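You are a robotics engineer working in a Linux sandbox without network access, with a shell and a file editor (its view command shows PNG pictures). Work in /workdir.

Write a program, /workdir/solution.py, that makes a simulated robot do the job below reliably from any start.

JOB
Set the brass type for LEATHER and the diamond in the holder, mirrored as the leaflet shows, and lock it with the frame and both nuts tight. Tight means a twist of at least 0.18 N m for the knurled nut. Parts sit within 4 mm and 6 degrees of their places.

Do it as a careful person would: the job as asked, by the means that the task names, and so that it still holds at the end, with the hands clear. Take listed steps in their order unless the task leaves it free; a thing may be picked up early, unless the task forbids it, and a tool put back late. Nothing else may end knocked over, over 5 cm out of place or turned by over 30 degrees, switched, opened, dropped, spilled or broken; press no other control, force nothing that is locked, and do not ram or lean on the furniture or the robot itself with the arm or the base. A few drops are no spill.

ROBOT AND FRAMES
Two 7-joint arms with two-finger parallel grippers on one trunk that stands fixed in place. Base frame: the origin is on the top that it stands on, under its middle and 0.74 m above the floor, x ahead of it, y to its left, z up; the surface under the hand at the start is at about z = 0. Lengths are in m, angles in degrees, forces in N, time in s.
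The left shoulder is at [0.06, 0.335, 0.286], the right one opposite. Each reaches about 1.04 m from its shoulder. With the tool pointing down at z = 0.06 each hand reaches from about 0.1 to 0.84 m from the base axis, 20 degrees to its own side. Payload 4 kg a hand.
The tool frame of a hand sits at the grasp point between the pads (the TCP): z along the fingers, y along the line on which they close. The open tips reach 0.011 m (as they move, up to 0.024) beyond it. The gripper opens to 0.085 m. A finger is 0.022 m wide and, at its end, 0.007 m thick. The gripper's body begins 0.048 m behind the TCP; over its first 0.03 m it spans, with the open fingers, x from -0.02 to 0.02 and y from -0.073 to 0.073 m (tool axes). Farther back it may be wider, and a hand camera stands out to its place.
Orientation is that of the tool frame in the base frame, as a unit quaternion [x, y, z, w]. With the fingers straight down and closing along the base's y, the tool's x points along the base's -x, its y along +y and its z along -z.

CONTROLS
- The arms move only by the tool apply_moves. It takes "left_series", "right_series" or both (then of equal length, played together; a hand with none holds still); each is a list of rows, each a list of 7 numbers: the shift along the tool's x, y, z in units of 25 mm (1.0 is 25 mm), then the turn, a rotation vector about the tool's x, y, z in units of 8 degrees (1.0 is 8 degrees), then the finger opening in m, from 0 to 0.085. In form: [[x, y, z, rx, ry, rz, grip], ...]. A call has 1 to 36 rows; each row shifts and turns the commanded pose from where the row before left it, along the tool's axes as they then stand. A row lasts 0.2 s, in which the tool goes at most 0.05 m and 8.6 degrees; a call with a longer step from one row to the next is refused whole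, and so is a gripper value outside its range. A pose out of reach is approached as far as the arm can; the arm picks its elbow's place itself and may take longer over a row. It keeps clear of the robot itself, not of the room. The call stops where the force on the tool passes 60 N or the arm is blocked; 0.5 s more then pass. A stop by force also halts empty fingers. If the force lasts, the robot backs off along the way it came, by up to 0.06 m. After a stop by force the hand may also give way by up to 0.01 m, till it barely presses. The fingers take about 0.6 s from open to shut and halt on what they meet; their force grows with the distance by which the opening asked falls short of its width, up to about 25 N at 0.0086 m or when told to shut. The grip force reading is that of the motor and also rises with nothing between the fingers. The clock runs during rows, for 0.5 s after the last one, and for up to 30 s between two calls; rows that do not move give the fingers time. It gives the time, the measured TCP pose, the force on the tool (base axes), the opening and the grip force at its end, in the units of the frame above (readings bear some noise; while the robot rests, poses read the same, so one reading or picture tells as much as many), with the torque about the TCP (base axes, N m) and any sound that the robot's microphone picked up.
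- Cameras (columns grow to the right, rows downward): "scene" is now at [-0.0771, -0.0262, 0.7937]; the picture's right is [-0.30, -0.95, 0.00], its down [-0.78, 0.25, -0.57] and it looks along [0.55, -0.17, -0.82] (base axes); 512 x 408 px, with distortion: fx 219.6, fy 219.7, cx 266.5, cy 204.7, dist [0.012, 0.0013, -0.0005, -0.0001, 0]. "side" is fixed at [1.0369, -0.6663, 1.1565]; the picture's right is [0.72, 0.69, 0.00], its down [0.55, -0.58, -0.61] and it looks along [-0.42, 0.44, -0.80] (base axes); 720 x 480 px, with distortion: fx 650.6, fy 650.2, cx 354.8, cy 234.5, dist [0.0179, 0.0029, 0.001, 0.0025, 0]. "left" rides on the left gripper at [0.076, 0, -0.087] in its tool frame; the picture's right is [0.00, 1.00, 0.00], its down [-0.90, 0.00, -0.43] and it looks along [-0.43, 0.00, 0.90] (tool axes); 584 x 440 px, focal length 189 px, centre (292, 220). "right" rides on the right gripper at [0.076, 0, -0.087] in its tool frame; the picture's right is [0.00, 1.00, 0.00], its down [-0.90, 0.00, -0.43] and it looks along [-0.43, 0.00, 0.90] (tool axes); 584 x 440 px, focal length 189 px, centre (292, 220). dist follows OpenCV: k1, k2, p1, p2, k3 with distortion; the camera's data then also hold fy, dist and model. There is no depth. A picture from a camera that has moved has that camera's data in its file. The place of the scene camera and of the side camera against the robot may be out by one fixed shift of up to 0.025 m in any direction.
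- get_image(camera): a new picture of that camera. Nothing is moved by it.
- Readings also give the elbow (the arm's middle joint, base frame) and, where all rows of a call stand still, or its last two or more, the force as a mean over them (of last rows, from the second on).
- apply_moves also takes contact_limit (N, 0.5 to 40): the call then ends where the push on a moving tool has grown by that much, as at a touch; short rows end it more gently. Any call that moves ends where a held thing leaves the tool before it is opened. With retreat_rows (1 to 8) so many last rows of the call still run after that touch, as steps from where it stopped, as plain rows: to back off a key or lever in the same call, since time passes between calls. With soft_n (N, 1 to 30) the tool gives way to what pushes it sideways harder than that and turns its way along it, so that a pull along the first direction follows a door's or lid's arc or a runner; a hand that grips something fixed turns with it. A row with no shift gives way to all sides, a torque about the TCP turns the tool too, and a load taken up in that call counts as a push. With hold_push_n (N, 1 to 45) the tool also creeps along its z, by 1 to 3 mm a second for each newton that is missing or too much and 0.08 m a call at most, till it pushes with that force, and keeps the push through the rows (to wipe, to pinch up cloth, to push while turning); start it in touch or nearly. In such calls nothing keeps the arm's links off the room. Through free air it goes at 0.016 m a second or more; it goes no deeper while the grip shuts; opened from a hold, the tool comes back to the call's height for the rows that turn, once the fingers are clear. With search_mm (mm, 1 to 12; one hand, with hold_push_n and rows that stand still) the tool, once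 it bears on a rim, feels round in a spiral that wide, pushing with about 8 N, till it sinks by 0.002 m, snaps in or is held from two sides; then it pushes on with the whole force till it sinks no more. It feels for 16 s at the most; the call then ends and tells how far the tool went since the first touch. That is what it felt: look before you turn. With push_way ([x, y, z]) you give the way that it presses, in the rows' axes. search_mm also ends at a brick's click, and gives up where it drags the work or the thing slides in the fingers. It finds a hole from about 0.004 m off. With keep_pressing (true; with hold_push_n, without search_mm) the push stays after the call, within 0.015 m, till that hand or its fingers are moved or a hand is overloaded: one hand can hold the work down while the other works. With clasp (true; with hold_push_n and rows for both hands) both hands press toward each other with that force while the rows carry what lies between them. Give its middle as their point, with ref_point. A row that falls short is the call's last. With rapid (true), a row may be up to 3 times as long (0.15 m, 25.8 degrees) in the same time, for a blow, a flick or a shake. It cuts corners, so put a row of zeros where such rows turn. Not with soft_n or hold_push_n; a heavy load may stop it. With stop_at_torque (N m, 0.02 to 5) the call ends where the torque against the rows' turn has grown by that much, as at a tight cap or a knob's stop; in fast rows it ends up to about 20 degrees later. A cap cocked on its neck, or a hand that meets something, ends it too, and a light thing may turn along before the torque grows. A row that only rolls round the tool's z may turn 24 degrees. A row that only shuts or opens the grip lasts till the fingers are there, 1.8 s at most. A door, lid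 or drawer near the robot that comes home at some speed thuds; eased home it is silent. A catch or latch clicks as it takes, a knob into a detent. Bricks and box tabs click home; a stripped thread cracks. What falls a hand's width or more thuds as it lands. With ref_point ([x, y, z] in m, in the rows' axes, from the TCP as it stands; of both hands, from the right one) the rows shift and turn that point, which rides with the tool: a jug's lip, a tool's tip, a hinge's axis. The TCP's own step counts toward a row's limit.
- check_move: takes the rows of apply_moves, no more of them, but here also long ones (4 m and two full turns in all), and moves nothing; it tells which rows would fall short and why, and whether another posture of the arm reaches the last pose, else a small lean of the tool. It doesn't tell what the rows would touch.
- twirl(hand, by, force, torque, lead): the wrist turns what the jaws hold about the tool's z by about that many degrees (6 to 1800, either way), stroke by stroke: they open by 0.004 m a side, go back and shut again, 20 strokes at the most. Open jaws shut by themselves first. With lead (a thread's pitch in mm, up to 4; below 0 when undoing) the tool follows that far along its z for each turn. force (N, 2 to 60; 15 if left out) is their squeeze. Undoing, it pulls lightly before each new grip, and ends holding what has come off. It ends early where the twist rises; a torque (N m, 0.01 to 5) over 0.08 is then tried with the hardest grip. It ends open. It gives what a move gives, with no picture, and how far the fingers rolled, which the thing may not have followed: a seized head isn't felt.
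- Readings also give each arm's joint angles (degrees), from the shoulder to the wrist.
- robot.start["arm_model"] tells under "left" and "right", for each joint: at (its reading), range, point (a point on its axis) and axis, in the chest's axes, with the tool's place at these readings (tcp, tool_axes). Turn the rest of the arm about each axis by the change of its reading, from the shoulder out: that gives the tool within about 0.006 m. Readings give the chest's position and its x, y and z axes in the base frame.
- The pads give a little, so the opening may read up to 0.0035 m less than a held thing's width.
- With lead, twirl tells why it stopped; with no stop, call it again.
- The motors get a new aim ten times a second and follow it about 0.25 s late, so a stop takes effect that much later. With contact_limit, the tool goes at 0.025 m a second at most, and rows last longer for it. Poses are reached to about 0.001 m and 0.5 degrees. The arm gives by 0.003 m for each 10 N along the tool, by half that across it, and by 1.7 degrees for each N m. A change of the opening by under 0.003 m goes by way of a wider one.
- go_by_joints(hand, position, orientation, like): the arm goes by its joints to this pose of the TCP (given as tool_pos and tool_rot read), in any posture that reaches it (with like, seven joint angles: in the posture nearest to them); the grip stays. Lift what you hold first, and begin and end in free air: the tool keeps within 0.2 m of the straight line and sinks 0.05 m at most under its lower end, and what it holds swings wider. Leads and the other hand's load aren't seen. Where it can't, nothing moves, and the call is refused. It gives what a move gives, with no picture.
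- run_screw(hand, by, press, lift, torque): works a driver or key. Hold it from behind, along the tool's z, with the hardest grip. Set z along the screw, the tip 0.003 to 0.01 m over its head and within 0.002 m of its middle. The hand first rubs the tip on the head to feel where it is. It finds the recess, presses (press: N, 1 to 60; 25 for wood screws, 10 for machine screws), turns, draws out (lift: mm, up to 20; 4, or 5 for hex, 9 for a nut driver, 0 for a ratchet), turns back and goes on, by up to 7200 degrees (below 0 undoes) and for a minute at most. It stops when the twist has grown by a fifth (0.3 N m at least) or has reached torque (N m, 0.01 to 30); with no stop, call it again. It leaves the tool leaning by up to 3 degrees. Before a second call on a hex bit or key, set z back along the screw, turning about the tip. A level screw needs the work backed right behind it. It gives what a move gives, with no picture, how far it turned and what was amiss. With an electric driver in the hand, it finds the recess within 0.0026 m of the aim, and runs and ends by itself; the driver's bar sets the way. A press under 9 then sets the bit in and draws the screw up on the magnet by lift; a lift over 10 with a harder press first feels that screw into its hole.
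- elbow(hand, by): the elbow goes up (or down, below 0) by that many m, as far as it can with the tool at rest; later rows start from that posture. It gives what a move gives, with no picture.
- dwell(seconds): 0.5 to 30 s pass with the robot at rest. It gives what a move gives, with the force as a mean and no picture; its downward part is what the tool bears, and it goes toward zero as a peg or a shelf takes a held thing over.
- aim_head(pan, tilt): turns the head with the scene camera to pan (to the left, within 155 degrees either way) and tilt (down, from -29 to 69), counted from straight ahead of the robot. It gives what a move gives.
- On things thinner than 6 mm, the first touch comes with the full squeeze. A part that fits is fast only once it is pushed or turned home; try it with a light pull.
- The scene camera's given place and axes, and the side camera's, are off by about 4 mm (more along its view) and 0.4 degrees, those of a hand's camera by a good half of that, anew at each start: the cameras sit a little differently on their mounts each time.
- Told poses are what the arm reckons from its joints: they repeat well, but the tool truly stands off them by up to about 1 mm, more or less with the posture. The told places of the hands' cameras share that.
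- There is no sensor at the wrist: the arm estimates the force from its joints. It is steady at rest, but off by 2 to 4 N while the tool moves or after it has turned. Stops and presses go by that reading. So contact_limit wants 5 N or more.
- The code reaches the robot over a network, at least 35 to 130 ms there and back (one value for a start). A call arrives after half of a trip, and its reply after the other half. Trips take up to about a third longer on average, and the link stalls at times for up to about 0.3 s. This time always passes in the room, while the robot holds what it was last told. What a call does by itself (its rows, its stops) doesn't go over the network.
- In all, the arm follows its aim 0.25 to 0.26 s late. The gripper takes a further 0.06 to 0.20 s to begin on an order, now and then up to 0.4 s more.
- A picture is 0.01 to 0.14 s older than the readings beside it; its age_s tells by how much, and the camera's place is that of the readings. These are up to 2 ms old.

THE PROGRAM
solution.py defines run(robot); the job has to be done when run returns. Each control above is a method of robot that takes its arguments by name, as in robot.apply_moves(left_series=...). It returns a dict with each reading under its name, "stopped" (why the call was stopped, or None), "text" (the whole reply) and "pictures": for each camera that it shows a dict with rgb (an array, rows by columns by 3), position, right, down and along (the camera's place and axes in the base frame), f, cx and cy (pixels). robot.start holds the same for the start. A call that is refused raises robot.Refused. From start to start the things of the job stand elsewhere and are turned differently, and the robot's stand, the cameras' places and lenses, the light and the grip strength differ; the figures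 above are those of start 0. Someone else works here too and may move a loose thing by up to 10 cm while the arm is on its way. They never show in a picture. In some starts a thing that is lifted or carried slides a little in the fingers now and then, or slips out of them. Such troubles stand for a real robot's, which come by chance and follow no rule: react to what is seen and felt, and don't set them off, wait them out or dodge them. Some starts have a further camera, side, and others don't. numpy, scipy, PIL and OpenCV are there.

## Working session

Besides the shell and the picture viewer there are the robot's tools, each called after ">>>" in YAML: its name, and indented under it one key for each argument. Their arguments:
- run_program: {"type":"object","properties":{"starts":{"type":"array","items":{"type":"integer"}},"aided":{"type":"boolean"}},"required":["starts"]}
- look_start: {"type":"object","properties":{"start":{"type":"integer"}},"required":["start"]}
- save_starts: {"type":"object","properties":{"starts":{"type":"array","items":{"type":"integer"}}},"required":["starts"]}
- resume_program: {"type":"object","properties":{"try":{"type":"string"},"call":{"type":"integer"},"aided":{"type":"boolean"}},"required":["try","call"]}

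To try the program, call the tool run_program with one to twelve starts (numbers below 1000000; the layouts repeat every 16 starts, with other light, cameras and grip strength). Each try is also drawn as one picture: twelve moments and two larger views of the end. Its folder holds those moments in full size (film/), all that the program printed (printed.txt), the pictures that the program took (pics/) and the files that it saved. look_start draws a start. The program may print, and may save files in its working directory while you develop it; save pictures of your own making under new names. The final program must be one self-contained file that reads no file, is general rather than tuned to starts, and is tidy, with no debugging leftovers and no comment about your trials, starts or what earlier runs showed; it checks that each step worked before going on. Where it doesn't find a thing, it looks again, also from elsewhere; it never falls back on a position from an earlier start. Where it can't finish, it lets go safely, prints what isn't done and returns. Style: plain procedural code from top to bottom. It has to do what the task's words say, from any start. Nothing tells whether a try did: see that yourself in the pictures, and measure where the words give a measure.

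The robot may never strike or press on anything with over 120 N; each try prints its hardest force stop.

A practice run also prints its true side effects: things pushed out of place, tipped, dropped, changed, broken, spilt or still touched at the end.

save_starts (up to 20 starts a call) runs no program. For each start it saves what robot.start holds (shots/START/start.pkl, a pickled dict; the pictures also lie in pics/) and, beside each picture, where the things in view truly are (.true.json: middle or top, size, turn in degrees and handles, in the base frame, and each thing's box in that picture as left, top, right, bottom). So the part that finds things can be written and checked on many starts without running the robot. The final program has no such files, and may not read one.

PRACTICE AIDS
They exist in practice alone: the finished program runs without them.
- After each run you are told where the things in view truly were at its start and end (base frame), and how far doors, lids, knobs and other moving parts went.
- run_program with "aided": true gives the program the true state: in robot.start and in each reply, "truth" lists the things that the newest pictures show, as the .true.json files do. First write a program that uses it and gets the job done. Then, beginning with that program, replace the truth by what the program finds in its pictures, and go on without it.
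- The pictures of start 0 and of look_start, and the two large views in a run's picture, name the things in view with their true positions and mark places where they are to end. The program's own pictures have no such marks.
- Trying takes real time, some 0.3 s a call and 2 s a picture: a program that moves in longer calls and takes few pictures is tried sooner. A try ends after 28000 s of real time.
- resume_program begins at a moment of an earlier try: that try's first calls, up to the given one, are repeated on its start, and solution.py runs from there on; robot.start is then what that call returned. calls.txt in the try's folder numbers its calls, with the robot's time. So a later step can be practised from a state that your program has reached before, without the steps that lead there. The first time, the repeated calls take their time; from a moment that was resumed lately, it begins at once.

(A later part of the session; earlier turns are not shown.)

>>> run_program:
  starts: [40,41,42,43,44,45,46,47,50,53]
  aided: true

```text
start 40: the program ran to its end; ended at 740 s after 409 calls; force stops 0; side effects: none; picture: runs/021_start40/film.png
truly, at the start (base frame, m): letter l type middle [0.028, -0.182, 0.012], turned 43.0 degrees; letter e type middle [0.257, 0.114, 0.012], turned -46.0 degrees; letter a type middle [0.137, -0.244, 0.012], turned 175.0 degrees; letter t type middle [0.391, -0.104, 0.012], turned 96.0 degrees; letter h type middle [0.096, -0.17, 0.012], turned -75.0 degrees; letter e type middle [0.328, -0.071, 0.012], turned -1.0 degrees; letter r type middle [0.141, 0.121, 0.012], turned -118.0 degrees; diamond type middle [0.202, -0.219, 0.012], turned -76.0 degrees; locking frame middle [0.574, -0.467,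 0.024], turned 67.0 degrees; knurled nut middle [0.678, -0.262, 0.012], turned 145.0 degrees; knurled nut middle [0.718, -0.446, 0.021], turned 31.0 degrees; leaflet middle [0.534, 0.032, 0.133], turned -58.0 degrees; frame rest middle [0.611, -0.483, 0.011], turned -23.0 degrees; type board middle [0.204, -0.008, 0.005], turned -45.0 degrees
truly, at the end (base frame, m): letter l type middle [0.439, -0.286, 0.036], turned -45.0 degrees; letter e type middle [0.428, -0.275, 0.036], turned -45.0 degrees; letter a type middle [0.415, -0.263, 0.036], turned -45.0 degrees; letter t type middle [0.399, -0.247, 0.033], turned 141.0 degrees; letter h type middle [0.38, -0.228, 0.038], turned -46.0 degrees; letter e type middle [0.365, -0.212, 0.036], turned -46.0 degrees; letter r type middle [0.141, 0.121, 0.012], turned -118.0 degrees; diamond type middle [0.202, -0.219, 0.012], turned -76.0 degrees; locking frame middle [0.574, -0.467, 0.024], turned 67.0 degrees; knurled nut middle [0.678, -0.262, 0.012], turned 145.0 degrees; knurled nut middle [0.718, -0.446, 0.021], turned 31.0 degrees
Not done: setting the letter E, setting the letter R, setting the diamond, setting the frame, setting the nut, setting the nut

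start 41: the program ran to its end; ended at 1512 s after 890 calls; force stops 0; side effects: none; picture: runs/021_start41/film.png
truly, at the start (base frame, m): letter l type middle [0.328, -0.073, 0.008], turned 45.0 degrees; letter e type middle [0.435, 0.052, 0.012], turned -101.0 degrees; letter a type middle [0.193, 0.125, 0.012], turned 55.0 degrees; letter t type middle [0.363, 0.087, 0.012], turned -35.0 degrees; letter h type middle [0.098, -0.132, 0.021], turned 133.0 degrees; letter e type middle [0.381, -0.128, 0.012], turned -125.0 degrees; letter r type middle [0.479, -0.158, 0.012], turned 89.0 degrees; diamond type middle [0.476, 0.104, 0.012], turned 84.0 degrees; locking frame middle [0.805, -0.057, 0.024], turned 80.0 degrees; knurled nut middle [0.696, -0.053, 0.012], turned 95.0 degrees; knurled nut middle [0.886, -0.243, 0.012], turned -39.0 degrees; leaflet middle [0.479, 0.255, 0.133], turned 2.0 degrees; type board middle [0.196, -0.05, 0.005], turned -1.0 degrees; letter n type middle [0.168, -0.111, 0.021], turned -3.0 degrees; letter f type middle [0.118, -0.048, 0.021], turned 4.0 degrees
truly, at the end (base frame, m): letter l type middle [0.562, -0.042, 0.036], turned 0.0 degrees; letter e type middle [0.561, -0.152, 0.012], turned 0.0 degrees; letter a type middle [0.529, -0.042, 0.036], turned 0.0 degrees; letter t type middle [0.506, -0.041, 0.033], turned 179.0 degrees; letter h type middle [0.482, -0.042, 0.036], turned -179.0 degrees; letter e type middle [0.547, -0.042, 0.036], turned 0.0 degrees; letter r type middle [0.479, -0.158, 0.012], turned 89.0 degrees; diamond type middle [0.476, 0.104, 0.012], turned 84.0 degrees; locking frame middle [0.805, -0.057, 0.024], turned 80.0 degrees; knurled nut middle [0.696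, -0.053, 0.012], turned 95.0 degrees; knurled nut middle [0.886, -0.243, 0.012], turned -39.0 degrees
Not done: setting the letter E, setting the letter R, setting the diamond, setting the frame, setting the nut, setting the nut

start 42: the program ran to its end; ended at 1753 s after 1076 calls; force stops 0; side effects: none; picture: runs/021_start42/film.png
truly, at the start (base frame, m): letter l type middle [0.449, 0.161, 0.012], turned -102.0 degrees; letter e type middle [0.745, 0.453, 0.021], turned -67.0 degrees; letter a type middle [0.51, 0.498, 0.012], turned 3.0 degrees; letter t type middle [0.595, 0.238, 0.012], turned 106.0 degrees; letter h type middle [0.533, 0.206, 0.012], turned -87.0 degrees; letter e type middle [0.47, 0.631, 0.012], turned -52.0 degrees; letter r type middle [0.382, 0.431, 0.012], turned 23.0 degrees; diamond type middle [0.305, 0.319, 0.012], turned 43.0 degrees; locking frame middle [0.263, 0.036, 0.024], turned -39.0 degrees; knurled nut middle [0.083, -0.076, 0.012], turned -169.0 degrees; knurled nut middle [0.111, 0.127, 0.012], turned 19.0 degrees; letter n type middle [0.63, 0.49, 0.021], turned -133.0 degrees; frame rest middle [0.238, 0.005, 0.011], turned -129.0 degrees; type board middle [0.66, 0.429, 0.005], turned -131.0 degrees; letter f type middle [0.711, 0.488, 0.021], turned -126.0 degrees; leaflet middle [0.686, 0.11, 0.133], turned -141.0 degrees
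truly, at the end (base frame, m): letter l type middle [0.351, 0.197, 0.036], turned -135.0 degrees; letter e type middle [0.362, 0.208, 0.036], turned -135.0 degrees; letter a type middle [0.374, 0.221, 0.036], turned -135.0 degrees; letter t type middle [0.39, 0.237, 0.033], turned -129.0 degrees; letter h type middle [0.405, 0.252, 0.036], turned -135.0 degrees; letter e type middle [0.417, 0.264, 0.036], turned -135.0 degrees; letter r type middle [0.43, 0.278, 0.036], turned -135.0 degrees; diamond type middle [0.305, 0.319, 0.012], turned 43.0 degrees; locking frame middle [0.263, 0.036, 0.024], turned -39.0 degrees; knurled nut middle [0.083, -0.076, 0.012], turned -169.0 degrees; knurled nut middle [0.111, 0.127, 0.012], turned 19.0 degrees
Not done: setting the letter R, setting the diamond, setting the frame, setting the nut, setting the nut

start 43: the program ran to its end; ended at 494 s after 290 calls; force stops 0; side effects: ty sort on the floor; picture: runs/021_start43/film.png
truly, at the start (base frame, m): letter l type middle [0.583, 0.035, 0.012], turned 88.0 degrees; letter e type middle [0.598, 0.137, 0.012], turned -148.0 degrees; letter a type middle [0.101, 0.11, 0.01], turned -74.0 degrees; letter t type middle [0.356, -0.112, 0.012], turned -81.0 degrees; letter h type middle [0.08, -0.237, 0.012], turned -146.0 degrees; letter e type middle [0.488, 0.132, 0.012], turned 155.0 degrees; letter r type middle [0.266, 0.208, 0.012], turned 24.0 degrees; diamond type middle [0.275, -0.124, 0.006], turned -68.0 degrees; locking frame middle [0.807, -0.006, 0.024], turned 74.0 degrees; knurled nut middle [0.665, 0.136, 0.012], turned -103.0 degrees; knurled nut middle [0.908, -0.061, 0.021], turned -146.0 degrees; leaflet middle [0.57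, 0.316, 0.133], turned 3.0 degrees; type board middle [0.194, -0.007, 0.005], turned 1.0 degrees; letter n type middle [0.169, -0.07, 0.021], turned -1.0 degrees
truly, at the end (base frame, m): letter l type middle [0.562, -0.042, 0.036], turned 0.0 degrees; letter e type middle [0.598, 0.137, 0.012], turned -148.0 degrees; letter a type middle [-0.586, -1.627, -0.728], turned 62.0 degrees; letter t type middle [0.356, -0.112, 0.012], turned -81.0 degrees; letter h type middle [0.08, -0.237, 0.012], turned -146.0 degrees; letter e type middle [0.547, -0.042, 0.036], turned 0.0 degrees; letter r type middle [0.266, 0.208, 0.012], turned 24.0 degrees; diamond type middle [0.501, 0.058, 0.012], turned 172.0 degrees; locking frame middle [0.807, -0.006, 0.024], turned 74.0 degrees; knurled nut middle [0.665, 0.136, 0.012], turned -103.0 degrees; knurled nut middle [0.908, -0.061, 0.021], turned -146.0 degrees
Not done: setting the letter A, setting the letter T, setting the letter H, setting the letter E, setting the letter R, setting the diamond, setting the frame, setting the nut, setting the nut

start 44: the program ran to its end; ended at 483 s after 286 calls; force stops 0; side effects: none; picture: runs/021_start44/film.png
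truly, at the start (base frame, m): letter l type middle [0.208, 0.036, 0.021], turned -49.0 degrees; letter e type middle [0.464, -0.126, 0.012], turned -57.0 degrees; letter a type middle [0.486, 0.071, 0.012], turned 35.0 degrees; letter t type middle [0.435, 0.091, 0.012], turned 107.0 degrees; letter h type middle [0.387, 0.079, 0.012], turned -11.0 degrees; letter e type middle [0.194, 0.237, 0.012], turned 179.0 degrees; letter r type middle [0.402, -0.153, 0.012], turned 60.0 degrees; diamond type middle [0.085, -0.232, 0.012], turned -83.0 degrees; locking frame middle [0.796, -0.039, 0.024], turned 64.0 degrees; knurled nut middle [0.629, 0.073, 0.012], turned 111.0 degrees; knurled nut middle [0.939, -0.028, 0.021], turned -129.0 degrees; leaflet middle [0.584, 0.267, 0.133], turned 2.0 degrees; letter n type middle [0.162, -0.092, 0.021], turned -1.0 degrees; type board middle [0.187, -0.03, 0.005], turned 1.0 degrees
truly, at the end (base frame, m): letter l type middle [0.562, -0.042, 0.036], turned 0.0 degrees; letter e type middle [0.474, -0.042, 0.036], turned 0.0 degrees; letter a type middle [0.529, -0.042, 0.036], turned 0.0 degrees; letter t type middle [0.51, -0.042, 0.036], turned 0.0 degrees; letter h type middle [0.492, -0.042, 0.036], turned 180.0 degrees; letter e type middle [0.547, -0.042, 0.036], turned 0.0 degrees; letter r type middle [0.402, -0.153, 0.012], turned 60.0 degrees; diamond type middle [0.085, -0.232, 0.012], turned -83.0 degrees; locking frame middle [0.796, -0.039, 0.024], turned 64.0 degrees; knurled nut middle [0.629, 0.073, 0.012], turned 111.0 degrees; knurled nut middle [0.939, -0.028, 0.021], turned -129.0 degrees
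Not done: setting the letter R, setting the diamond, setting the frame, setting the nut, setting the nut

start 45: the program ran to its end; ended at 1277 s after 494 calls; force stops 0; side effects: none; picture: runs/021_start45/film.png
truly, at the start (base frame, m): letter l type middle [0.349, 0.068, 0.012], turned 174.0 degrees; letter e type middle [0.102, 0.071, 0.021], turned 35.0 degrees; letter a type middle [0.226, 0.18, 0.012], turned 106.0 degrees; letter t type middle [0.39, -0.149, 0.012], turned 113.0 degrees; letter h type middle [0.296, 0.066, 0.021], turned -155.0 degrees; letter e type middle [0.414, 0.038, 0.012], turned -50.0 degrees; letter r type middle [0.166, -0.142, 0.012], turned -18.0 degrees; diamond type middle [0.252, -0.176, 0.012], turned -99.0 degrees; locking frame middle [0.758, -0.024, 0.024], turned 88.0 degrees; knurled nut middle [0.486, 0.076, 0.012], turned -6.0 degrees; knurled nut middle [0.625, -0.151, 0.012], turned -37.0 degrees; leaflet middle [0.48, 0.306, 0.133], turned 2.0 degrees; letter n type middle [0.174, -0.074, 0.021], turned -2.0 degrees; frame rest middle [0.798, -0.026, 0.011], turned -2.0 degrees
truly, at the end (base frame, m): letter l type middle [0.562, -0.042, 0.036], turned 0.0 degrees; letter e type middle [0.475, -0.042, 0.036], turned 0.0 degrees; letter a type middle [0.529, -0.042, 0.036], turned 0.0 degrees; letter t type middle [0.51, -0.042, 0.036], turned 0.0 degrees; letter h type middle [0.492, -0.042, 0.036], turned -180.0 degrees; letter e type middle [0.547, -0.042, 0.036], turned 0.0 degrees; letter r type middle [0.442, -0.204, 0.011], turned 108.0 degrees; diamond type middle [0.439, -0.042, 0.036], turned 180.0 degrees; locking frame middle [0.499, -0.041, 0.035], turned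 0.0 degrees; knurled nut middle [0.605, -0.042, 0.048], turned -30.0 degrees; knurled nut middle [0.395, -0.042, 0.048], turned -151.0 degrees
Done: the type is set and locked.

start 46: the program ran to its end; ended at 393 s after 236 calls; force stops 0; side effects: none; picture: runs/021_start46/film.png
truly, at the start (base frame, m): letter l type middle [0.21, 0.151, 0.012], turned -32.0 degrees; letter e type middle [0.21, -0.225, 0.012], turned 90.0 degrees; letter a type middle [0.386, 0.101, 0.012], turned -14.0 degrees; letter t type middle [0.367, 0.037, 0.012], turned -1.0 degrees; letter h type middle [0.301, -0.012, 0.021], turned 118.0 degrees; letter e type middle [0.158, 0.017, 0.021], turned -62.0 degrees; letter r type middle [0.508, 0.086, 0.012], turned -63.0 degrees; diamond type middle [0.463, 0.075, 0.012], turned 85.0 degrees; locking frame middle [0.773, 0.039, 0.024], turned 78.0 degrees; knurled nut middle [0.624, -0.182, 0.012], turned -126.0 degrees; knurled nut middle [0.56, -0.132, 0.012], turned 141.0 degrees; leaflet middle [0.437, 0.291, 0.133], turned 2.0 degrees; letter n type middle [0.174, -0.074, 0.021], turned -2.0 degrees; type board middle [0.2, -0.012, 0.005], turned 0.0 degrees; letter f type middle [0.122, -0.012, 0.021], turned 5.0 degrees
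truly, at the end (base frame, m): letter l type middle [0.494, -0.198, 0.008], turned 169.0 degrees; letter e type middle [0.21, -0.225, 0.012], turned 90.0 degrees; letter a type middle [0.386, 0.101, 0.012], turned -14.0 degrees; letter t type middle [0.367, 0.037, 0.012], turned -1.0 degrees; letter h type middle [0.301, -0.012, 0.021], turned 118.0 degrees; letter e type middle [0.158, 0.017, 0.021], turned -62.0 degrees; letter r type middle [0.508, 0.086, 0.012], turned -63.0 degrees; diamond type middle [0.463, 0.075, 0.012], turned 85.0 degrees; locking frame middle [0.773, 0.039, 0.024], turned 78.0 degrees; knurled nut middle [0.624, -0.182, 0.012], turned -126.0 degrees; knurled nut middle [0.522, -0.214, 0.012], turned 137.0 degrees
Not done: setting the letter L, setting the letter E, setting the letter A, setting the letter T, setting the letter H, setting the letter E, setting the letter R, setting the diamond, setting the frame, setting the nut, setting the nut

start 47: the program ran to its end; ended at 1503 s after 653 calls; force stops 0; side effects: none; picture: runs/021_start47/film.png
truly, at the start (base frame, m): letter l type middle [0.458, -0.037, 0.012], turned 162.0 degrees; letter e type middle [0.41, 0.129, 0.012], turned -113.0 degrees; letter a type middle [0.533, -0.177, 0.012], turned -52.0 degrees; letter t type middle [0.364, -0.339, 0.012], turned -162.0 degrees; letter h type middle [0.153, -0.158, 0.012], turned -65.0 degrees; letter e type middle [0.015, 0.098, 0.012], turned -21.0 degrees; letter r type middle [0.323, 0.063, 0.012], turned 70.0 degrees; diamond type middle [0.359, -0.078, 0.012], turned -143.0 degrees; locking frame middle [0.609, -0.377, 0.024], turned 51.0 degrees; knurled nut middle [0.751, -0.548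, 0.012], turned 157.0 degrees; knurled nut middle [0.533, -0.389, 0.021], turned -155.0 degrees; leaflet middle [0.623, -0.011, 0.133], turned -42.0 degrees; frame rest middle [0.641, -0.402, 0.011], turned -39.0 degrees; type board middle [0.204, -0.008, 0.005], turned -45.0 degrees
truly, at the end (base frame, m): letter l type middle [0.439, -0.286, 0.036], turned -45.0 degrees; letter e type middle [0.376, -0.222, 0.036], turned -44.0 degrees; letter a type middle [0.415, -0.262, 0.036], turned -45.0 degrees; letter t type middle [0.402, -0.249, 0.036], turned -45.0 degrees; letter h type middle [0.388, -0.235, 0.036], turned -45.0 degrees; letter e type middle [0.428, -0.275, 0.036], turned -45.0 degrees; letter r type middle [0.363, -0.209, 0.036], turned -45.0 degrees; diamond type middle [0.35, -0.197, 0.036], turned 135.0 degrees; locking frame middle [0.395, -0.241, 0.035], turned 135.0 degrees; knurled nut middle [0.32, -0.168, 0.048], turned -9.0 degrees; knurled nut middle [0.469, -0.316, 0.048], turned -179.0 degrees
Done: the type is set and locked.

start 50: the program ran to its end; ended at 1298 s after 544 calls; force stops 0; side effects: none; picture: runs/021_start50/film.png
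truly, at the start (base frame, m): letter l type middle [0.01, -0.125, 0.012], turned -74.0 degrees; letter e type middle [0.412, 0.099, 0.012], turned 151.0 degrees; letter a type middle [0.176, 0.213, 0.012], turned -110.0 degrees; letter t type middle [0.16, -0.198, 0.012], turned -95.0 degrees; letter h type middle [0.217, 0.134, 0.012], turned -167.0 degrees; letter e type middle [0.175, 0.034, 0.021], turned 156.0 degrees; letter r type middle [0.09, 0.032, 0.021], turned -104.0 degrees; diamond type middle [0.506, 0.122, 0.012], turned 97.0 degrees; locking frame middle [0.802, -0.08, 0.024], turned 101.0 degrees; knurled nut middle [0.558, 0.158, 0.012], turned 17.0 degrees; knurled nut middle [0.559, 0.08, 0.012], turned -144.0 degrees; leaflet middle [0.49, 0.311, 0.133], turned 2.0 degrees; type board middle [0.193, -0.019, 0.005], turned 2.0 degrees; letter n type middle [0.169, -0.082, 0.021], turned 0.0 degrees
truly, at the end (base frame, m): letter l type middle [0.562, -0.042, 0.036], turned 0.0 degrees; letter e type middle [0.475, -0.042, 0.036], turned 0.0 degrees; letter a type middle [0.529, -0.042, 0.036], turned 0.0 degrees; letter t type middle [0.51, -0.042, 0.036], turned 0.0 degrees; letter h type middle [0.492, -0.042, 0.036], turned -180.0 degrees; letter e type middle [0.547, -0.042, 0.036], turned 0.0 degrees; letter r type middle [0.456, -0.042, 0.036], turned 0.0 degrees; diamond type middle [0.439, -0.042, 0.036], turned 0.0 degrees; locking frame middle [0.501, -0.042, 0.035], turned 180.0 degrees; knurled nut middle [0.605, -0.042, 0.048], turned 67.0 degrees; knurled nut middle [0.395, -0.042, 0.048], turned -136.0 degrees
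Done: the type is set and locked.

start 53: the program ran to its end; ended at 1277 s after 566 calls; force stops 0; side effects: none; picture: runs/021_start53/film.png
truly, at the start (base frame, m): letter l type middle [0.339, -0.004, 0.008], turned 130.0 degrees; letter e type middle [0.581, -0.159, 0.012], turned -20.0 degrees; letter a type middle [0.1, 0.052, 0.021], turned 150.0 degrees; letter t type middle [0.467, 0.057, 0.012], turned -138.0 degrees; letter h type middle [0.381, 0.063, 0.012], turned -147.0 degrees; letter e type middle [0.159, -0.222, 0.012], turned -117.0 degrees; letter r type middle [0.086, -0.131, 0.012], turned -156.0 degrees; diamond type middle [0.044, -0.088, 0.012], turned 177.0 degrees; locking frame middle [0.744, -0.093, 0.024], turned 99.0 degrees; knurled nut middle [0.591, -0.212, 0.012], turned -88.0 degrees; knurled nut middle [0.868, 0.082, 0.012], turned -102.0 degrees; leaflet middle [0.492, 0.325, 0.133], turned 0.0 degrees; type board middle [0.2, -0.012, 0.005], turned 0.0 degrees
truly, at the end (base frame, m): letter l type middle [0.562, -0.042, 0.036], turned 0.0 degrees; letter e type middle [0.475, -0.043, 0.036], turned 0.0 degrees; letter a type middle [0.529, -0.043, 0.036], turned 0.0 degrees; letter t type middle [0.51, -0.043, 0.036], turned 0.0 degrees; letter h type middle [0.492, -0.043, 0.036], turned -180.0 degrees; letter e type middle [0.547, -0.042, 0.036], turned 0.0 degrees; letter r type middle [0.456, -0.042, 0.036], turned 0.0 degrees; diamond type middle [0.439, -0.043, 0.036], turned 180.0 degrees; locking frame middle [0.499, -0.042, 0.035], turned -180.0 degrees; knurled nut middle [0.395, -0.042, 0.048], turned -25.0 degrees; knurled nut middle [0.605, -0.042, 0.048], turned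 134.0 degrees
Done: the type is set and locked.
```

```bash
cd /workdir; cut -c1-230 runs/021_start40/log.txt | tail -n +20 | head -80
```

```text
229 sighted 120 L  [-0.1 -0.1 0 0 0 0.2] 0.103 (L off [0.7 0.7 0] 43 0)
241 refused go_by_joints it found no way there; nothing moved
241 refused go_by_joints it found no way there; nothing moved
259 press [-0.2 0.3 0.4] 0.005 stop (0.3 0.6 1.3) w 18.8 27
262 look at L [465 -172 12]
284 recognise (143 145 147) [465 -172 12] ((L 0.1 0 120 1) (L 0.28 0 -58 1) (L 0.309 0 -69 1)) (L off [0.1 0.8 0] 121 0) cpu 1.08
284 == plan L [464 -171 12] skip 0 (right seat lean 0 to [438 -286 36]) cpu 0.0175
288 sighted 150 L  [-0.4 0 0 0 0 0.5] 0.0754 (L off [-0.1 1.2 0] 121 0)
312 press [0.5 0 0.1] 0.004 stop (-0.4 -0.8 1.1) w 18.8 26.4
313 insert ok [0.6 0 0.1]
315 sighted 166 L seat [0.7 -0.3 0 0 0 -0.3] 0.0291 (L off [1 0.5 0] -45 0)
315 == plan E [257 113 12] skip 0 (right seat lean 0 to [427 -275 36]) cpu 0.0151
320 sighted 169 E  [-0.7 -0.3 0 0 0 0.1] 0.0615 (E off [0.4 0.3 0] -46 0)
341 press [0 0.4 1] 0.004 stop (-2.1 0.1 -0.5) w 18.8 27.1
342 insert ok [0 0.4 1]
344 sighted 185 E seat [0.1 -0.2 0 0 0 0.4] 0.0346 (E off [0.8 0.5 0] -45 0)
344 == plan A [136 -245 12] skip 0 (right move lean -35 to [465 -172 12]) cpu 0.363
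350 sighted 189 A  [-0.7 1.6 0 0 0 -0.8] 0.0514 (A off [-0.1 2.3 0] 175 0)
367 press [-0.1 0 0] 0.005 stop (-1.2 -0.1 1.8) w 20 27.3
369 look at A [465 -172 12]
381 recognise (205 207 209) [465 -172 12] ((A 0.077 0 -150 1) (A 0.216 0 -31 1) (A 0.223 0 89 1)) (A off [0.1 0.3 0] -150 0) cpu 1.08
381 == plan A [464 -170 12] skip 0 (right seat lean 0 to [414 -262 36]) cpu 0.0207
389 sighted 212 A  [0.4 0.2 0 0 0 0.5] 0.102 (A off [0.4 0.7 0] -150 0)
411 press [-0.1 0.1 -0.1] 0.004 stop (0 -1.9 1.7) w 18.8 26.8
412 insert ok [0 0.2 -0.1]
414 sighted 228 A seat [-0.7 0 0 0 0 -0.4] 0.026 (A off [0.1 0.9 0] -45 0)
414 == plan T [391 -105 12] skip 0 (right seat lean 0 to [401 -249 36]) cpu 0.0215
419 sighted 231 T  [-0.3 -0.1 0 0 0 0.4] 0.0625 (T off [-0.3 1 0] 96 0)
441 press [0 -0.1 -0.1] 0.004 stop (0.5 0 2.4) w 18.8 27
442 insert ok [0 -0.1 -0.1]
445 sighted 247 T seat [0.2 -0.5 0 0 0 0.1] 0.0239 (T off [1.1 0.6 0] -45 0)
445 == plan H [94.8 -170 12] skip 0 (left seat lean 0 to [388 -234 36]) cpu 0.0176
455 sighted 253 H  [2 -0.6 0 0 0 0.6] 0.0802 (H off [1.1 -1.9 0] -75 0)
474 press [-0.3 -0.4 9.9] 0.004 stop (0 0.2 0.6) w 18.8 26.5
475 SEARCH (the left tool went since the first touch: [-0.008, 0.0078, -0.0102] stopped in row 2 (left hand): it sank and bears again, or is held from two sides; the commanded pose is now the measured one)
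494 press [-6.9 6.7 -0.2] 0 stop (-0.5 1.2 0.3) w 18.8 26.7
494 insert ok [-7.6 6.4 -0.4]
497 sighted 274 H seat [-1.7 0.3 0 0 0 3.5] 0.131 (H off [-8 6.3 0] -45 0)
534 survey (281 283 285 287 289 291 293 295) ([394 -21])
541 recognise (297 299 301) [394 -21 16] ((E 0.073 0 -2 1) (E 0.432 0.009 0 1) (L 0.817 0 82 1)) (E off [-0.6 0.9 0] -2 0) cpu 1.16
541 == plan E [400 -25.9 12] skip 0 (right seat lean 0 to [376 -224 36]) cpu 0.0183
548 sighted 304 E  [0.3 0.2 0 0 0 -1.6] 0.0741 (E off [-1 0.7 0] -2 0)
562 press [0 0.3 10.9] 0 stop (0.3 0 1) w 19.2 27.1
564 insert FAILED [-3.3 3.5 54.5]
564 PUT ASIDE
578 press [-0.4 -0.1 -0.3] 0.005 stop (-0.4 -0.9 0.4) w 19.2 26.4
580 look at E [465 -172 12]
588 recognise (325 327 329) [465 -172 12] ((E 0.107 0 -151 1) (F 0.552 0.009 -149 1) (L 0.791 0 180 1)) (E off [0.5 0.3 0] -150 0) cpu 1.1
588 == plan E [464 -172 12] skip 0 (right seat lean 0 to [376 -224 36]) cpu 0.0183
592 sighted 332 E  [0.7 0 0 0 0 -2.6] 0.0932 (E off [1.1 0.7 0] -150 0)
612 press [-2.4 1.6 0.5] 0  (-4.9 6 -0.1) w 19.2 27.1
615 press [-2 2.5 10.1] 0.004 stop (-2 1.2 1.5) w 19.2 26.4
616 SEARCH (the right tool went since the first touch: [-0.0068, 0.0073, -0.0101] stopped in row 2 (right hand): it sank and bears again, or is held from two sides; the commanded pose is now the measured one)
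634 press [-9.2 9.2 0] 0 stop (-3.3 3 -0.5) w 18.8 27.3
634 insert ok [-8.6 9.7 -0.1]
637 sighted 354 E seat [0 0.3 0 0 0 10.8] 0.256 (H off [4.2 -4.7 2] -46 52)
637 look at E [376 -224 36]
645 recognise (357 359 361) [376 -224 36] ((E 0.348 0.024 -47 1) (L 0.504 0.024 -121 -0.2) (nut 0.509 0.024 72 0.4)) (E off [0.6 -0.4 0] -46 0) cpu 4.14
680 survey (363 365 367 369 371 373 375 377) ([378 -210])
688 recognise (379 381 383) [378 -210 16] ((nut 0.43 0.024 7 0) (nut 0.441 0.024 46 0.4) (nut 0.468 0.024 75 0.4)) (E off [-7.8 1.7 -0.8] -46 0) cpu 3.86
718 survey (385 387 389 391 393 395 397 399) ([375 -212])
727 recognise (401 403 405) [375 -212 16] ((D 0.448 0.024 46 0) (D 0.448 0.024 -134 0) (nut 0.45 0.024 42 0.4)) (E off [-8.4 4.8 5.5] -46 0) cpu 3.85
739 PRINT Not done: setting the letter E, setting the letter R, setting the diamond, setting the frame, setting the nut, setting the nut
739 end cpu 54.7 calls 407
```

```bash
cd /workdir; cut -c1-230 runs/021_start46/log.txt | tail -n 42; echo; cut -c1-230 runs/021_start44/log.txt | tail -n 25
```

```text
60 fit_camera 4 [-0.7 -1.5 0 0 0 -0.1] [-0.383 -1.95 -1.71 -0.00602 0.308 0.126] 0.995 cpu 2.1
60 holder [500 -42 0] -0.00417 (right left)
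88 survey (22 25 27 29 31 33 35 37) ([158 17] [122 -12] [203 143] [205 -224] [298 -14] [359 30] [173 -78] [614 -176] [560 -132] [504 80] [460 68] [393 93])
95 fit_frame (39 41 43) (0.774 0.04 78) [773 39.2 23.5] 77.6 tilt 1.21e-06 0.973 (frame off [-0.2 -0.2 0.5] 78 0) cpu 0.814
95 find_frame 43 (([773 39.2 23.5] 77.6 0.0273 (frame off [-0.2 -0.2 0.5] 78 0))) cpu 1.51
103 recognise (45 47 49) [614 -176 16] ((nut 0.043 0 4 1) (nut 0.132 0 51 0) (nut 0.136 0 78 0)) (nut off [0.7 -0.3 0.5] -126 0) cpu 1.53
110 recognise (51 53 55) [560 -132 16] ((nut 0.045 0 -7 1) (nut 0.129 0 170 0) (nut 0.144 0 -157 0)) (nut off [0 -0.5 0.5] 141 0) cpu 1.56
118 recognise (57 59 61) [359 30.4 16] ((T 0.089 0 -1 1) (T 0.182 0 179 1) (L 0.78 0 -90 1)) (T off [0.5 -0.2 0] -1 0) cpu 1.26
126 recognise (63 65 67) [298 -13.8 16] ((H 0.053 0.009 118 1) (H 0.053 0.009 -62 1) (L 0.813 0.009 -59 1)) (H off [0.4 -0.2 0] 118 0) cpu 1.26
140 recognise (69 71 73) [158 16.6 16] ((E 0.126 0.009 -62 1) (E 0.594 0 -59 1) (L 0.956 0 146 1)) (E off [0.5 0.3 0] -62 0) cpu 1.22
147 recognise (75 77 79) [173 -77.5 16] ((N 0.039 0.009 -2 1) (N 0.039 0.009 178 1) (F 0.395 0.009 180 1)) (N off [0.5 0.5 0] -2 0) cpu 1.16
155 recognise (81 83 85) [205 -224 16] ((E 0.093 0 90 1) (E 0.231 0 -90 1) (E 0.388 0.009 88 1)) (E off [0.9 -0.2 0] 90 0) cpu 1.12
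162 recognise (87 89 91) [122 -12.4 16] ((F 0.06 0.009 4 1) (L 0.642 0 -90 1) (F 0.746 0 -105 1)) (F off [0.4 0.3 0] 5 0) cpu 1.13
171 recognise (94 96 98) [203 143 16] ((L 0.08 0 -32 1) (L 0.242 0 149 1) (L 0.703 0 -104 1)) (L off [1 0.5 0] -32 0) cpu 1.3
180 recognise (100 102 104) [393 92.9 16] ((A 0.084 0 -15 1) (L 0.862 0 37 1) (L 0.956 0 -10 1)) (A off [0.6 -0.3 0] -14 0) cpu 1.28
187 recognise (106 108 110) [460 68.5 16] ((D 0.167 0 85 1) (D 0.167 0 -95 1) (D 0.417 0 85 -0.2)) (D off [0.7 0 0] 85 0) cpu 1.76
195 recognise (112 114 116) [504 79.6 16] ((R 0.081 0 -63 1) (F 0.244 0 -62 1) (F 0.597 0.009 -60 1)) (R off [0.8 -0.9 0] -63 0) cpu 1.26
195 == plan L [209 150 12] skip 0 (right seat lean 0 to [561 -42 36]) cpu 0.0175
202 sighted 119 L  [-0.6 0.4 0 0 0 -2] 0.0678 (L off [1.2 -0.2 0] -32 0)
206 STOPPED 208 apply_moves stopped in row 6 (right hand): the held thing left the tool; the comma ([614 15.5 853] [205 154 90.4])
209 PRINT The letter L slipped out of the fingers.
210 LOOK AGAIN L [209 151 12]
221 recognise (130 132 134) [195 163 16] ((L 0.054 0 -41 0) (D 0.064 0 -41 0) (D 0.064 0 139 0)) (L off [0.3 -0.6 0.5] 139 90) cpu 1.46
221 TAKE FAILED
221 == plan L [193 164 7.5] skip 0 (right move lean -15 to [500 -152 7.5]) cpu 0.751
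227 sighted 137 L  [0 0.2 -0.6 1.7 0 0] 0.0452 (L off [-0.4 -0.4 0.5] 139 90)
246 press [0.2 0.5 -0.7] 0.005 stop (0.5 -1.3 -0.1) w 24.8 21.2
248 look at L [500 -152 7.5]
257 recognise (152 154 156) [500 -152 7.5] ((L 0.062 0 -12 0) (D 0.075 0 168 0) (D 0.075 0 -12 0)) (L off [0.5 0.2 0.5] 167 90) cpu 1.31
257 == plan L [500 -151 7.5] skip 0 (right turn lean -26 to [500 -202 12]) cpu 0.188
266 sighted 160 L  [0 -0.3 0.2 -0.2 0 0] 0.0608 (L off [0.8 0.5 0.5] 167 90)
272 refused go_by_joints it found no way there; nothing moved
284 press [-0.3 0 3.9] 0  (-2.2 -1.5 7.7) w 18.9 20.3
286 look at L [500 -202 12]
301 recognise (178 180 182) [500 -202 12] ((N 0.864 0.009 -114 -0.2) (N 0.864 0.009 66 -0.2) (N 0.882 0 -116 -0.2)) (nut off [13.4 -5.7 -8.4] 137 0) cpu 1.31
328 survey (184 186 188 190 192 194 196 198) ([505 -207] [725 -22])
335 recognise (200 202 204) [505 -207 16] ((N 0.837 0.009 -103 -0.2) (N 0.837 0.009 77 -0.2) (N 0.855 0.009 -113 -1)) (nut off [10.2 -3.5 -8.4] 137 0) cpu 1.38
346 recognise (207 209 211) [725 -21.9 16] () (frame off [48.4 60.9 8] 78 0) cpu 0.0236
376 survey (213 215 217 219 221 223 225 227) ([506 -206])
385 recognise (229 231 233) [506 -206 16] ((N 0.838 0.009 -104 -0.2) (N 0.838 0.009 76 -0.2) (N 0.854 0.009 -111 -1)) (nut off [10.2 -3.2 -8.4] 137 0) cpu 1.43
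393 PRINT Not done: setting the letter L, setting the letter E, setting the letter A, setting the letter T, setting the letter H, setting the letter E, setting the letter R, setting the diamond, setting the frame, setting the nut,
393 end cpu 41.1 calls 235

276 == plan A [486 71.6 12] skip 0 (right seat lean 0 to [528 -41.9 36]) cpu 0.015
279 sighted 162 A  [-0.4 -0.1 0 0 0 -0.3] 0.0671 (A off [0.7 -0.3 0] 35 0)
295 press [0.3 0.4 -0.2] 0.004  (-2.4 -0.4 7) w 18.6 30.2
296 insert ok [0.4 0.4 -0.2]
298 sighted 178 A seat [0.1 0.3 0 0 0 -1.1] 0.0341 (A off [1.3 -0.4 0] 0 0)
298 == plan T [434 91.3 12] skip 0 (right seat lean 0 to [509 -41.9 36]) cpu 0.0184
305 sighted 181 T  [0.6 -0.1 0 0 0 -0.5] 0.0784 (T off [1 -0.9 0] 107 0)
333 press [0.3 0.5 0] 0.004 stop (0.5 -1 2.2) w 18.6 31
333 insert ok [0.3 0.5 0]
336 sighted 197 T seat [-0.4 0.3 0 0 0 0.1] 0.0302 (T off [-0.4 -0.4 0] 0 0)
336 == plan H [386 79.3 12] skip 0 (right seat lean 0 to [490 -42 36]) cpu 0.0224
339 sighted 200 H  [-0.9 0.5 0 0 0 -0.1] 0.0744 (H off [0.2 0.4 0] -11 0)
362 press [0.1 0.4 -0.4] 0.004  (-3.7 -2.1 5.3) w 18.6 30.6
363 insert ok [0.2 0.4 -0.4]
365 sighted 216 H seat [-1.4 0.7 0 0 0 -0.7] 0.023 (H off [0.9 -0.7 0] -180 0)
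365 == plan E [463 -126 12] skip 0 (right seat lean 0 to [473 -42 36]) cpu 0.0198
370 sighted 219 E  [-1 0.4 0 0 0 -1.4] 0.073 (E off [0.9 -1.4 0] -57 0)
388 press [0.2 0.5 0.1] 0.004 stop (1.3 0.6 3.3) w 18.6 30.6
388 insert ok [0.2 0.6 0.1]
390 sighted 235 E seat [1 0.7 0 0 0 -0.4] 0.0329 (E off [0.3 -0.7 0] 0 0)
420 survey (238 240 242 244 246 248 250 252) ()
450 survey (254 256 258 260 262 264 266 268) ()
479 survey (270 272 274 276 278 280 282 284) ()
483 PRINT Not done: setting the letter R, setting the diamond, setting the frame, setting the nut, setting the nut
483 end cpu 31.9 calls 286
```

```bash
cd /workdir; grep -n "plan R" -B3 -A40 runs/021_start45/log.txt | cut -c1-250 | head -70
```

```text
46-383 press [0.2 0.1 -0.3] 0.004 stop (0.4 -0.2 1.1) w 18.8 31.8
47-384 insert ok [0.3 0.1 -0.3]
48-386 sighted 230 E seat [1.2 0.4 0 0 0 -1.2] 0.0322 (E off [0.4 -0.7 0] 0 0)
49:386 == plan R [166 -142 12] skip 0 (left seat lean 0 to [455 -42.7 36]) cpu 0.0163
50-396 sighted 236 R  [0 0.1 0 0 0 0.8] 0.0686 (R off [-0.1 0.1 0] -18 0)
51-414 press [-0.1 0.7 0.2] 0.004 stop (0 0.4 -0.2) w 18.8 31.5
52-414 insert ok [0 0.7 0.2]
53-417 sighted 252 R seat [0 -0.7 0 0 0 0.8] 0.038 (R off [0 0.4 0] 0 0)
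54-417 == plan D [252 -176 12] skip 0 (left seat lean 0 to [438 -42.7 36]) cpu 0.0216
55-422 sighted 255 D  [0.6 -0.6 0 0 0 0.3] 0.0881 (D off [-0.5 -0.7 0] -99 0)
56-442 press [0.2 0.9 10.4] 0.004 stop (-0.5 1 0) w 18.8 32.1
57-443 SEARCH (the left tool went since the first touch: [-0.0089, 0.0006, 0.0006])
58-461 SEARCH (the left tool went since the first touch: [-0.0045, 0.0004, -0.0012])
59-479 SEARCH (the left tool went since the first touch: [-0.0038, 0.0093, -0.0017])
60-495 insert FAILED [-17.4 12.4 49.1]
61-495 PUT ASIDE
62-505 press [0.4 -0.7 0] 0.005  (-1 1.9 6.2) w 18.8 32
63-508 look at D [440 -152 12]
64-525 recognise (289 291 293) [440 -152 12] ((D 0.11 0 150 1) (D 0.11 0 -30 1) (L 0.695 0 121 1)) (D off [0.1 0 0] -30 0) cpu 0.938
65-525 == plan D [440 -153 12] skip 0 (right seat lean 0 to [438 -41.7 36]) cpu 0.0194
66-529 sighted 296 D  [-0.9 0 0 0 0 -0.7] 0.0874 (D off [-0.7 0.5 0] -30 0)
67-546 press [-1.1 0.7 13] 0.004 stop (-2.5 0.9 0.8) w 18.8 31.9
68-546 SEARCH (the right tool went since the first touch: [-0.0089, -0.0002, -0.0031])
69-564 SEARCH (the right tool went since the first touch: [0.0001, 0.0003, 0.0001])
70-582 SEARCH (the right tool went since the first touch: [-0.0006, 0.0001, 0.0])
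71-601 insert FAILED [-11.8 -0.4 50.9]
72-601 PUT ASIDE
73-602 STOPPED 605 go_by_joints stopped (right hand): the held thing left the tool; the commanded pose ([613 14.7 853] [528 -97.8 152])
74-605 TRAVEL FAILED right [20.6 30.9 -7.1 97.2 3.7 40.8 102] [22.5 36.6 0 98.9 0 44.5 7.47]
75-606 PRINT The diamond slipped out of the fingers.
76-606 LOOK AGAIN D [484 -126 81.6]
77-616 recognise (324 326 328) [452 -109 16] ((D 0.068 0 29 0) (D 0.068 0 -151 0) (D 0.115 0 111 0)) (D off [-0.7 -0.5 -0.5] -2 90) cpu 1.73
78-625 recognise (330 332 334) [431 -36.9 16] ((D 0.207 0.024 -12 -0.2) (D 0.207 0.024 168 -0.2) (D 0.482 0.01 166 -0.2)) (R off [3.1 2.6 2.6] -88 69) cpu 3.99
79-625 == plan D [452 -108 6.5] skip 1 (right move lean -15 to [500 -152 6.5]) cpu 0.85
80-633 sighted 337 D  [0 0 -0.2 0.3 0 0] 0.0713 (D off [-0.6 -0.5 -0.5] -2 90)
81-650 press [0 0 0.1] 0.005 stop (-0.9 0.9 0.5) w 24.4 31.9
82-652 look at D [500 -152 6.5]
83-661 recognise (351 353 355) [500 -152 6.5] ((D 0.074 0 -61 0) (D 0.074 0 119 0) (L 0.128 0 -61 0)) (D off [-0.2 0.5 -0.5] -61 90) cpu 1.76
84-661 == plan D [443 -44.6 35.4] skip 1 (right move lean -15 to [440 -202 11.4]) cpu 0.503
85-667 sighted 358 D  [1.5 -0.5 -2.8 0 2 -0.4] 0.247 (R off [1 0.1 2.6] -88 69)
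86-682 press [-0.1 -0.1 0] 0.005 stop (0.7 -1.7 0.6) w 24.4 32.4
87-685 look at D [440 -202 11.4]
88-697 recognise (372 374 376) [440 -202 11.4] ((A 0.074 0 -71 0) (A 0.082 0 109 0) (T 0.083 0 -71 0)) (R off [0.5 0.1 1] 108 90) cpu 1.76
89-697 == plan D [501 -154 6.5] skip 1 (right turn lean 57 to [500 -152 12]) cpu 0.284
```

```bash
cd /workdir; grep -n "plan A" -B3 -A40 runs/021_start43/log.txt | cut -c1-250 | head -70; echo; head -24 runs/021_start44/log.txt | cut -c1-250
```

```text
26-261 press [-0.2 0.4 0] 0.004 stop (-1.8 -1.4 1.8) w 18.6 40.4
27-262 insert ok [-0.1 0.4 0]
28-264 sighted 155 E seat [0.9 0.7 0 0 0 -0.5] 0.0351 (E off [-1.6 -0.2 0] 0 0)
29:264 == plan A [102 110 10] skip 0 (right move lean 0 to [501 57.5 10]) cpu 0.571
30-273 sighted 158 A  [0 -0.4 -0.4 0.3 0 0] 0.105 (A off [-1.4 0.2 0] -74 90)
31-288 press [0.2 0 -0.2] 0.005 stop (-0.7 -0.7 1.4) w 18.6 40.6
32-290 look at A [501 57.5 10]
33-298 recognise (172 174 176) [501 57.5 10] ((T 0.056 0 -146 0) (T 0.06 0 34 0) (A 0.065 0 33 0)) (A off [-1.6 0 1.5] -147 90) cpu 1.22
34-298 == plan T [503 58 8.5] skip 0 (left turn lean -26 to [501 -252 12]) cpu 0.132
35-308 sighted 182 T  [0 -1.2 -2.8 8.1 0 0] 0.133 (A off [1.4 0.5 1.5] -147 90)
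36-316 LOOK AGAIN T [500 57.5 8.5]
37-332 recognise (195 197 199) [548 35 16] ((T 0.055 0 -143 0) (T 0.061 0 37 0) (A 0.07 0 36 0)) (A off [-1.8 -0.1 1.5] -144 90) cpu 1.39
38-332 TAKE FAILED
39-332 == plan T [550 35.1 8.5] skip 0 (left turn lean -26 to [501 -252 12]) cpu 0.139
40-343 sighted 205 T  [0 -1.4 -3 6.8 0 0] 0.122 (A off [1.4 0.6 1.5] -144 90)
41-350 STOPPED 354 go_by_joints stopped (left hand): the held thing left the tool; the commanded pose  ([347 -365 411] [698 -334 853])
42-350 SOUND (heard: thud, thud, thud, thud)
43-354 TRAVEL FAILED left [53.4 27.9 -10.9 81.5 -48.6 17.1 -3.3] [70.4 59 0 95.1 -61.2 -48.5 25.2]
44-354 PUT ASIDE
45-355 PRINT The letter T slipped out of the fingers.
46-355 LOOK AGAIN T [447 -165 210]
47-363 == plan D [276 -124 6.5] skip 1 (right turn lean -40 to [501 57.5 12]) cpu 0.193
48-368 sighted 219 D  [0 0.4 0.5 -2 0 0] 0.0768 (D off [-1 0.6 -0.5] -68 90)
49-390 press [0.1 0.2 1.7] 0.005 stop (-0.7 0.7 1.2) w 19.4 41.1
50-392 look at D [501 57.5 12]
51-405 recognise (236 238 240) [501 57.5 12] ((D 0.117 0 -8 1) (D 0.117 0 172 1) (L 0.83 0 -163 1)) (D off [-1 0.7 0] 172 0) cpu 1.07
52-430 survey (242 244 246 248 250 252 254 256) ()
53-460 survey (258 260 262 264 266 268 270 272) ()
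54-489 survey (274 276 278 280 282 284 286 288) ()
55-494 PRINT Not done: setting the letter A, setting the letter T, setting the letter H, setting the letter E, setting the letter R, setting the diamond, setting the frame, setting the nut, setting the nut
56-494 end cpu 38.8 calls 290

37 fit_camera 4 [1.7 -0.8 0 0 0 0] [-3.59 -0.982 1.13 0.0306 -0.0559 -0.0593] 1 cpu 1.79
60 fit_camera 4 [-0.5 -1.1 0 0 0 0.1] [-0.573 -1.15 1.29 -0.184 0.119 0.206] 0.971 cpu 1.86
60 holder [499 -41.9 0] 0.102 (right left)
88 survey (22 25 27 29 31 33 35 37) ([108 -24] [190 232] [382 -146] [83 -231] [160 -96] [205 34] [458 -129] [626 71] [481 63] [431 82] [393 70] [942 -22])
95 fit_frame (39 41 43) (0.795 -0.0379 64) [796 -38.8 23.5] 64.3 tilt 1.48e-06 0.884 (frame off [0.5 -0.2 0.5] 64 0) cpu 0.76
95 find_frame 43 (([796 -38.8 23.5] 64.3 0.116 (frame off [0.5 -0.2 0.5] 64 0))) cpu 1.53
106 recognise (45 47 49) [942 -22.5 16] ((nut 0.049 0.009 0 1) (nut 0.111 0.009 180 0) (nut 0.114 0.009 134 0)) (nut off [0.4 -1 0.5] -129 0) cpu 1.41
118 recognise (52 54 56) [626 71.4 16] ((nut 0.047 0 0 1) (nut 0.117 0 -173 0) (nut 0.123 0 168 0)) (nut off [0.8 -0.3 0.5] 111 0) cpu 1.65
127 recognise (58 60 62) [481 62.6 16] ((A 0.162 0 35 1) (D 0.502 0 -146 0) (D 0.502 0 34 0)) (A off [0.4 -0.6 0] 35 0) cpu 1.61
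135 recognise (64 66 68) [393 70.5 16] ((H 0.099 0 169 1) (H 0.099 0 -11 1) (T 0.513 0.009 83 1)) (H off [1 -0.3 0] -11 0) cpu 1.21
149 recognise (70 72 74) [205 33.8 16] ((L 0.048 0.009 -49 1) (L 0.05 0.009 -51 1) (L 0.278 0.009 128 1)) (L off [0.8 0.7 0] -49 0) cpu 1.34
157 recognise (76 78 80) [382 -146 16] ((nut 0.298 0 -4 -1) (D 0.314 0 -26 0) (D 0.314 0 154 0)) (R off [1.2 -0.1 0.5] 60 0) cpu 1.8
166 recognise (82 84 86) [458 -129 16] ((E 0.097 0 -57 1) (F 0.492 0.009 -62 1) (L 0.706 0 -140 1)) (E off [0.7 -0.3 0] -57 0) cpu 1.16
175 recognise (88 90 92) [160 -95.8 16] ((N 0.046 0.009 -1 1) (N 0.046 0.009 179 1) (F 0.42 0.009 -173 1)) (N off [0.6 0.8 0] -1 0) cpu 1.09
182 recognise (94 96 98) [108 -24.1 16] ((F 0.063 0.009 6 1) (L 0.758 0.009 -128 1) (L 0.833 0.009 -172 1)) (F off [0.6 0.9 0] 6 0) cpu 1.05
193 recognise (101 103 105) [190 232 16] ((E 0.068 0 179 1) (E 0.406 0.009 180 1) (L 0.735 0 -165 1)) (E off [1.3 -0.6 0] 179 0) cpu 1.06
201 recognise (107 109 111) [431 81.7 16] ((T 0.089 0 107 1) (T 0.182 0 -72 1) (L 0.912 0 -60 1)) (T off [0.9 -0.3 0] 107 0) cpu 1.17
215 recognise (114 116 118) [83.1 -231 16] ((D 0.121 0 95 1) (D 0.121 0 -85 1) (L 0.639 0 151 1)) (D off [1.5 0.2 0] -83 0) cpu 1.01
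215 == plan L [207 35.3 21] skip 0 (right seat lean 0 to [561 -41.8 36]) cpu 0.0185
223 sighted 122 L  [0.3 0.2 0 0 0 -0.3] 0.0622 (L off [0.5 0.7 0] -49 0)
242 press [0.4 0.4 0.1] 0.004  (-2.1 -3 6.2) w 18.6 30.8
243 insert ok [0.4 0.4 0.1]
245 sighted 138 L seat [0.5 0.1 0 0 0 -1.8] 0.0209 (L off [-0.2 -0.3 0] 0 0)
245 == plan E [193 238 12] skip 0 (right seat lean 0 to [546 -41.9 36]) cpu 0.0139
```

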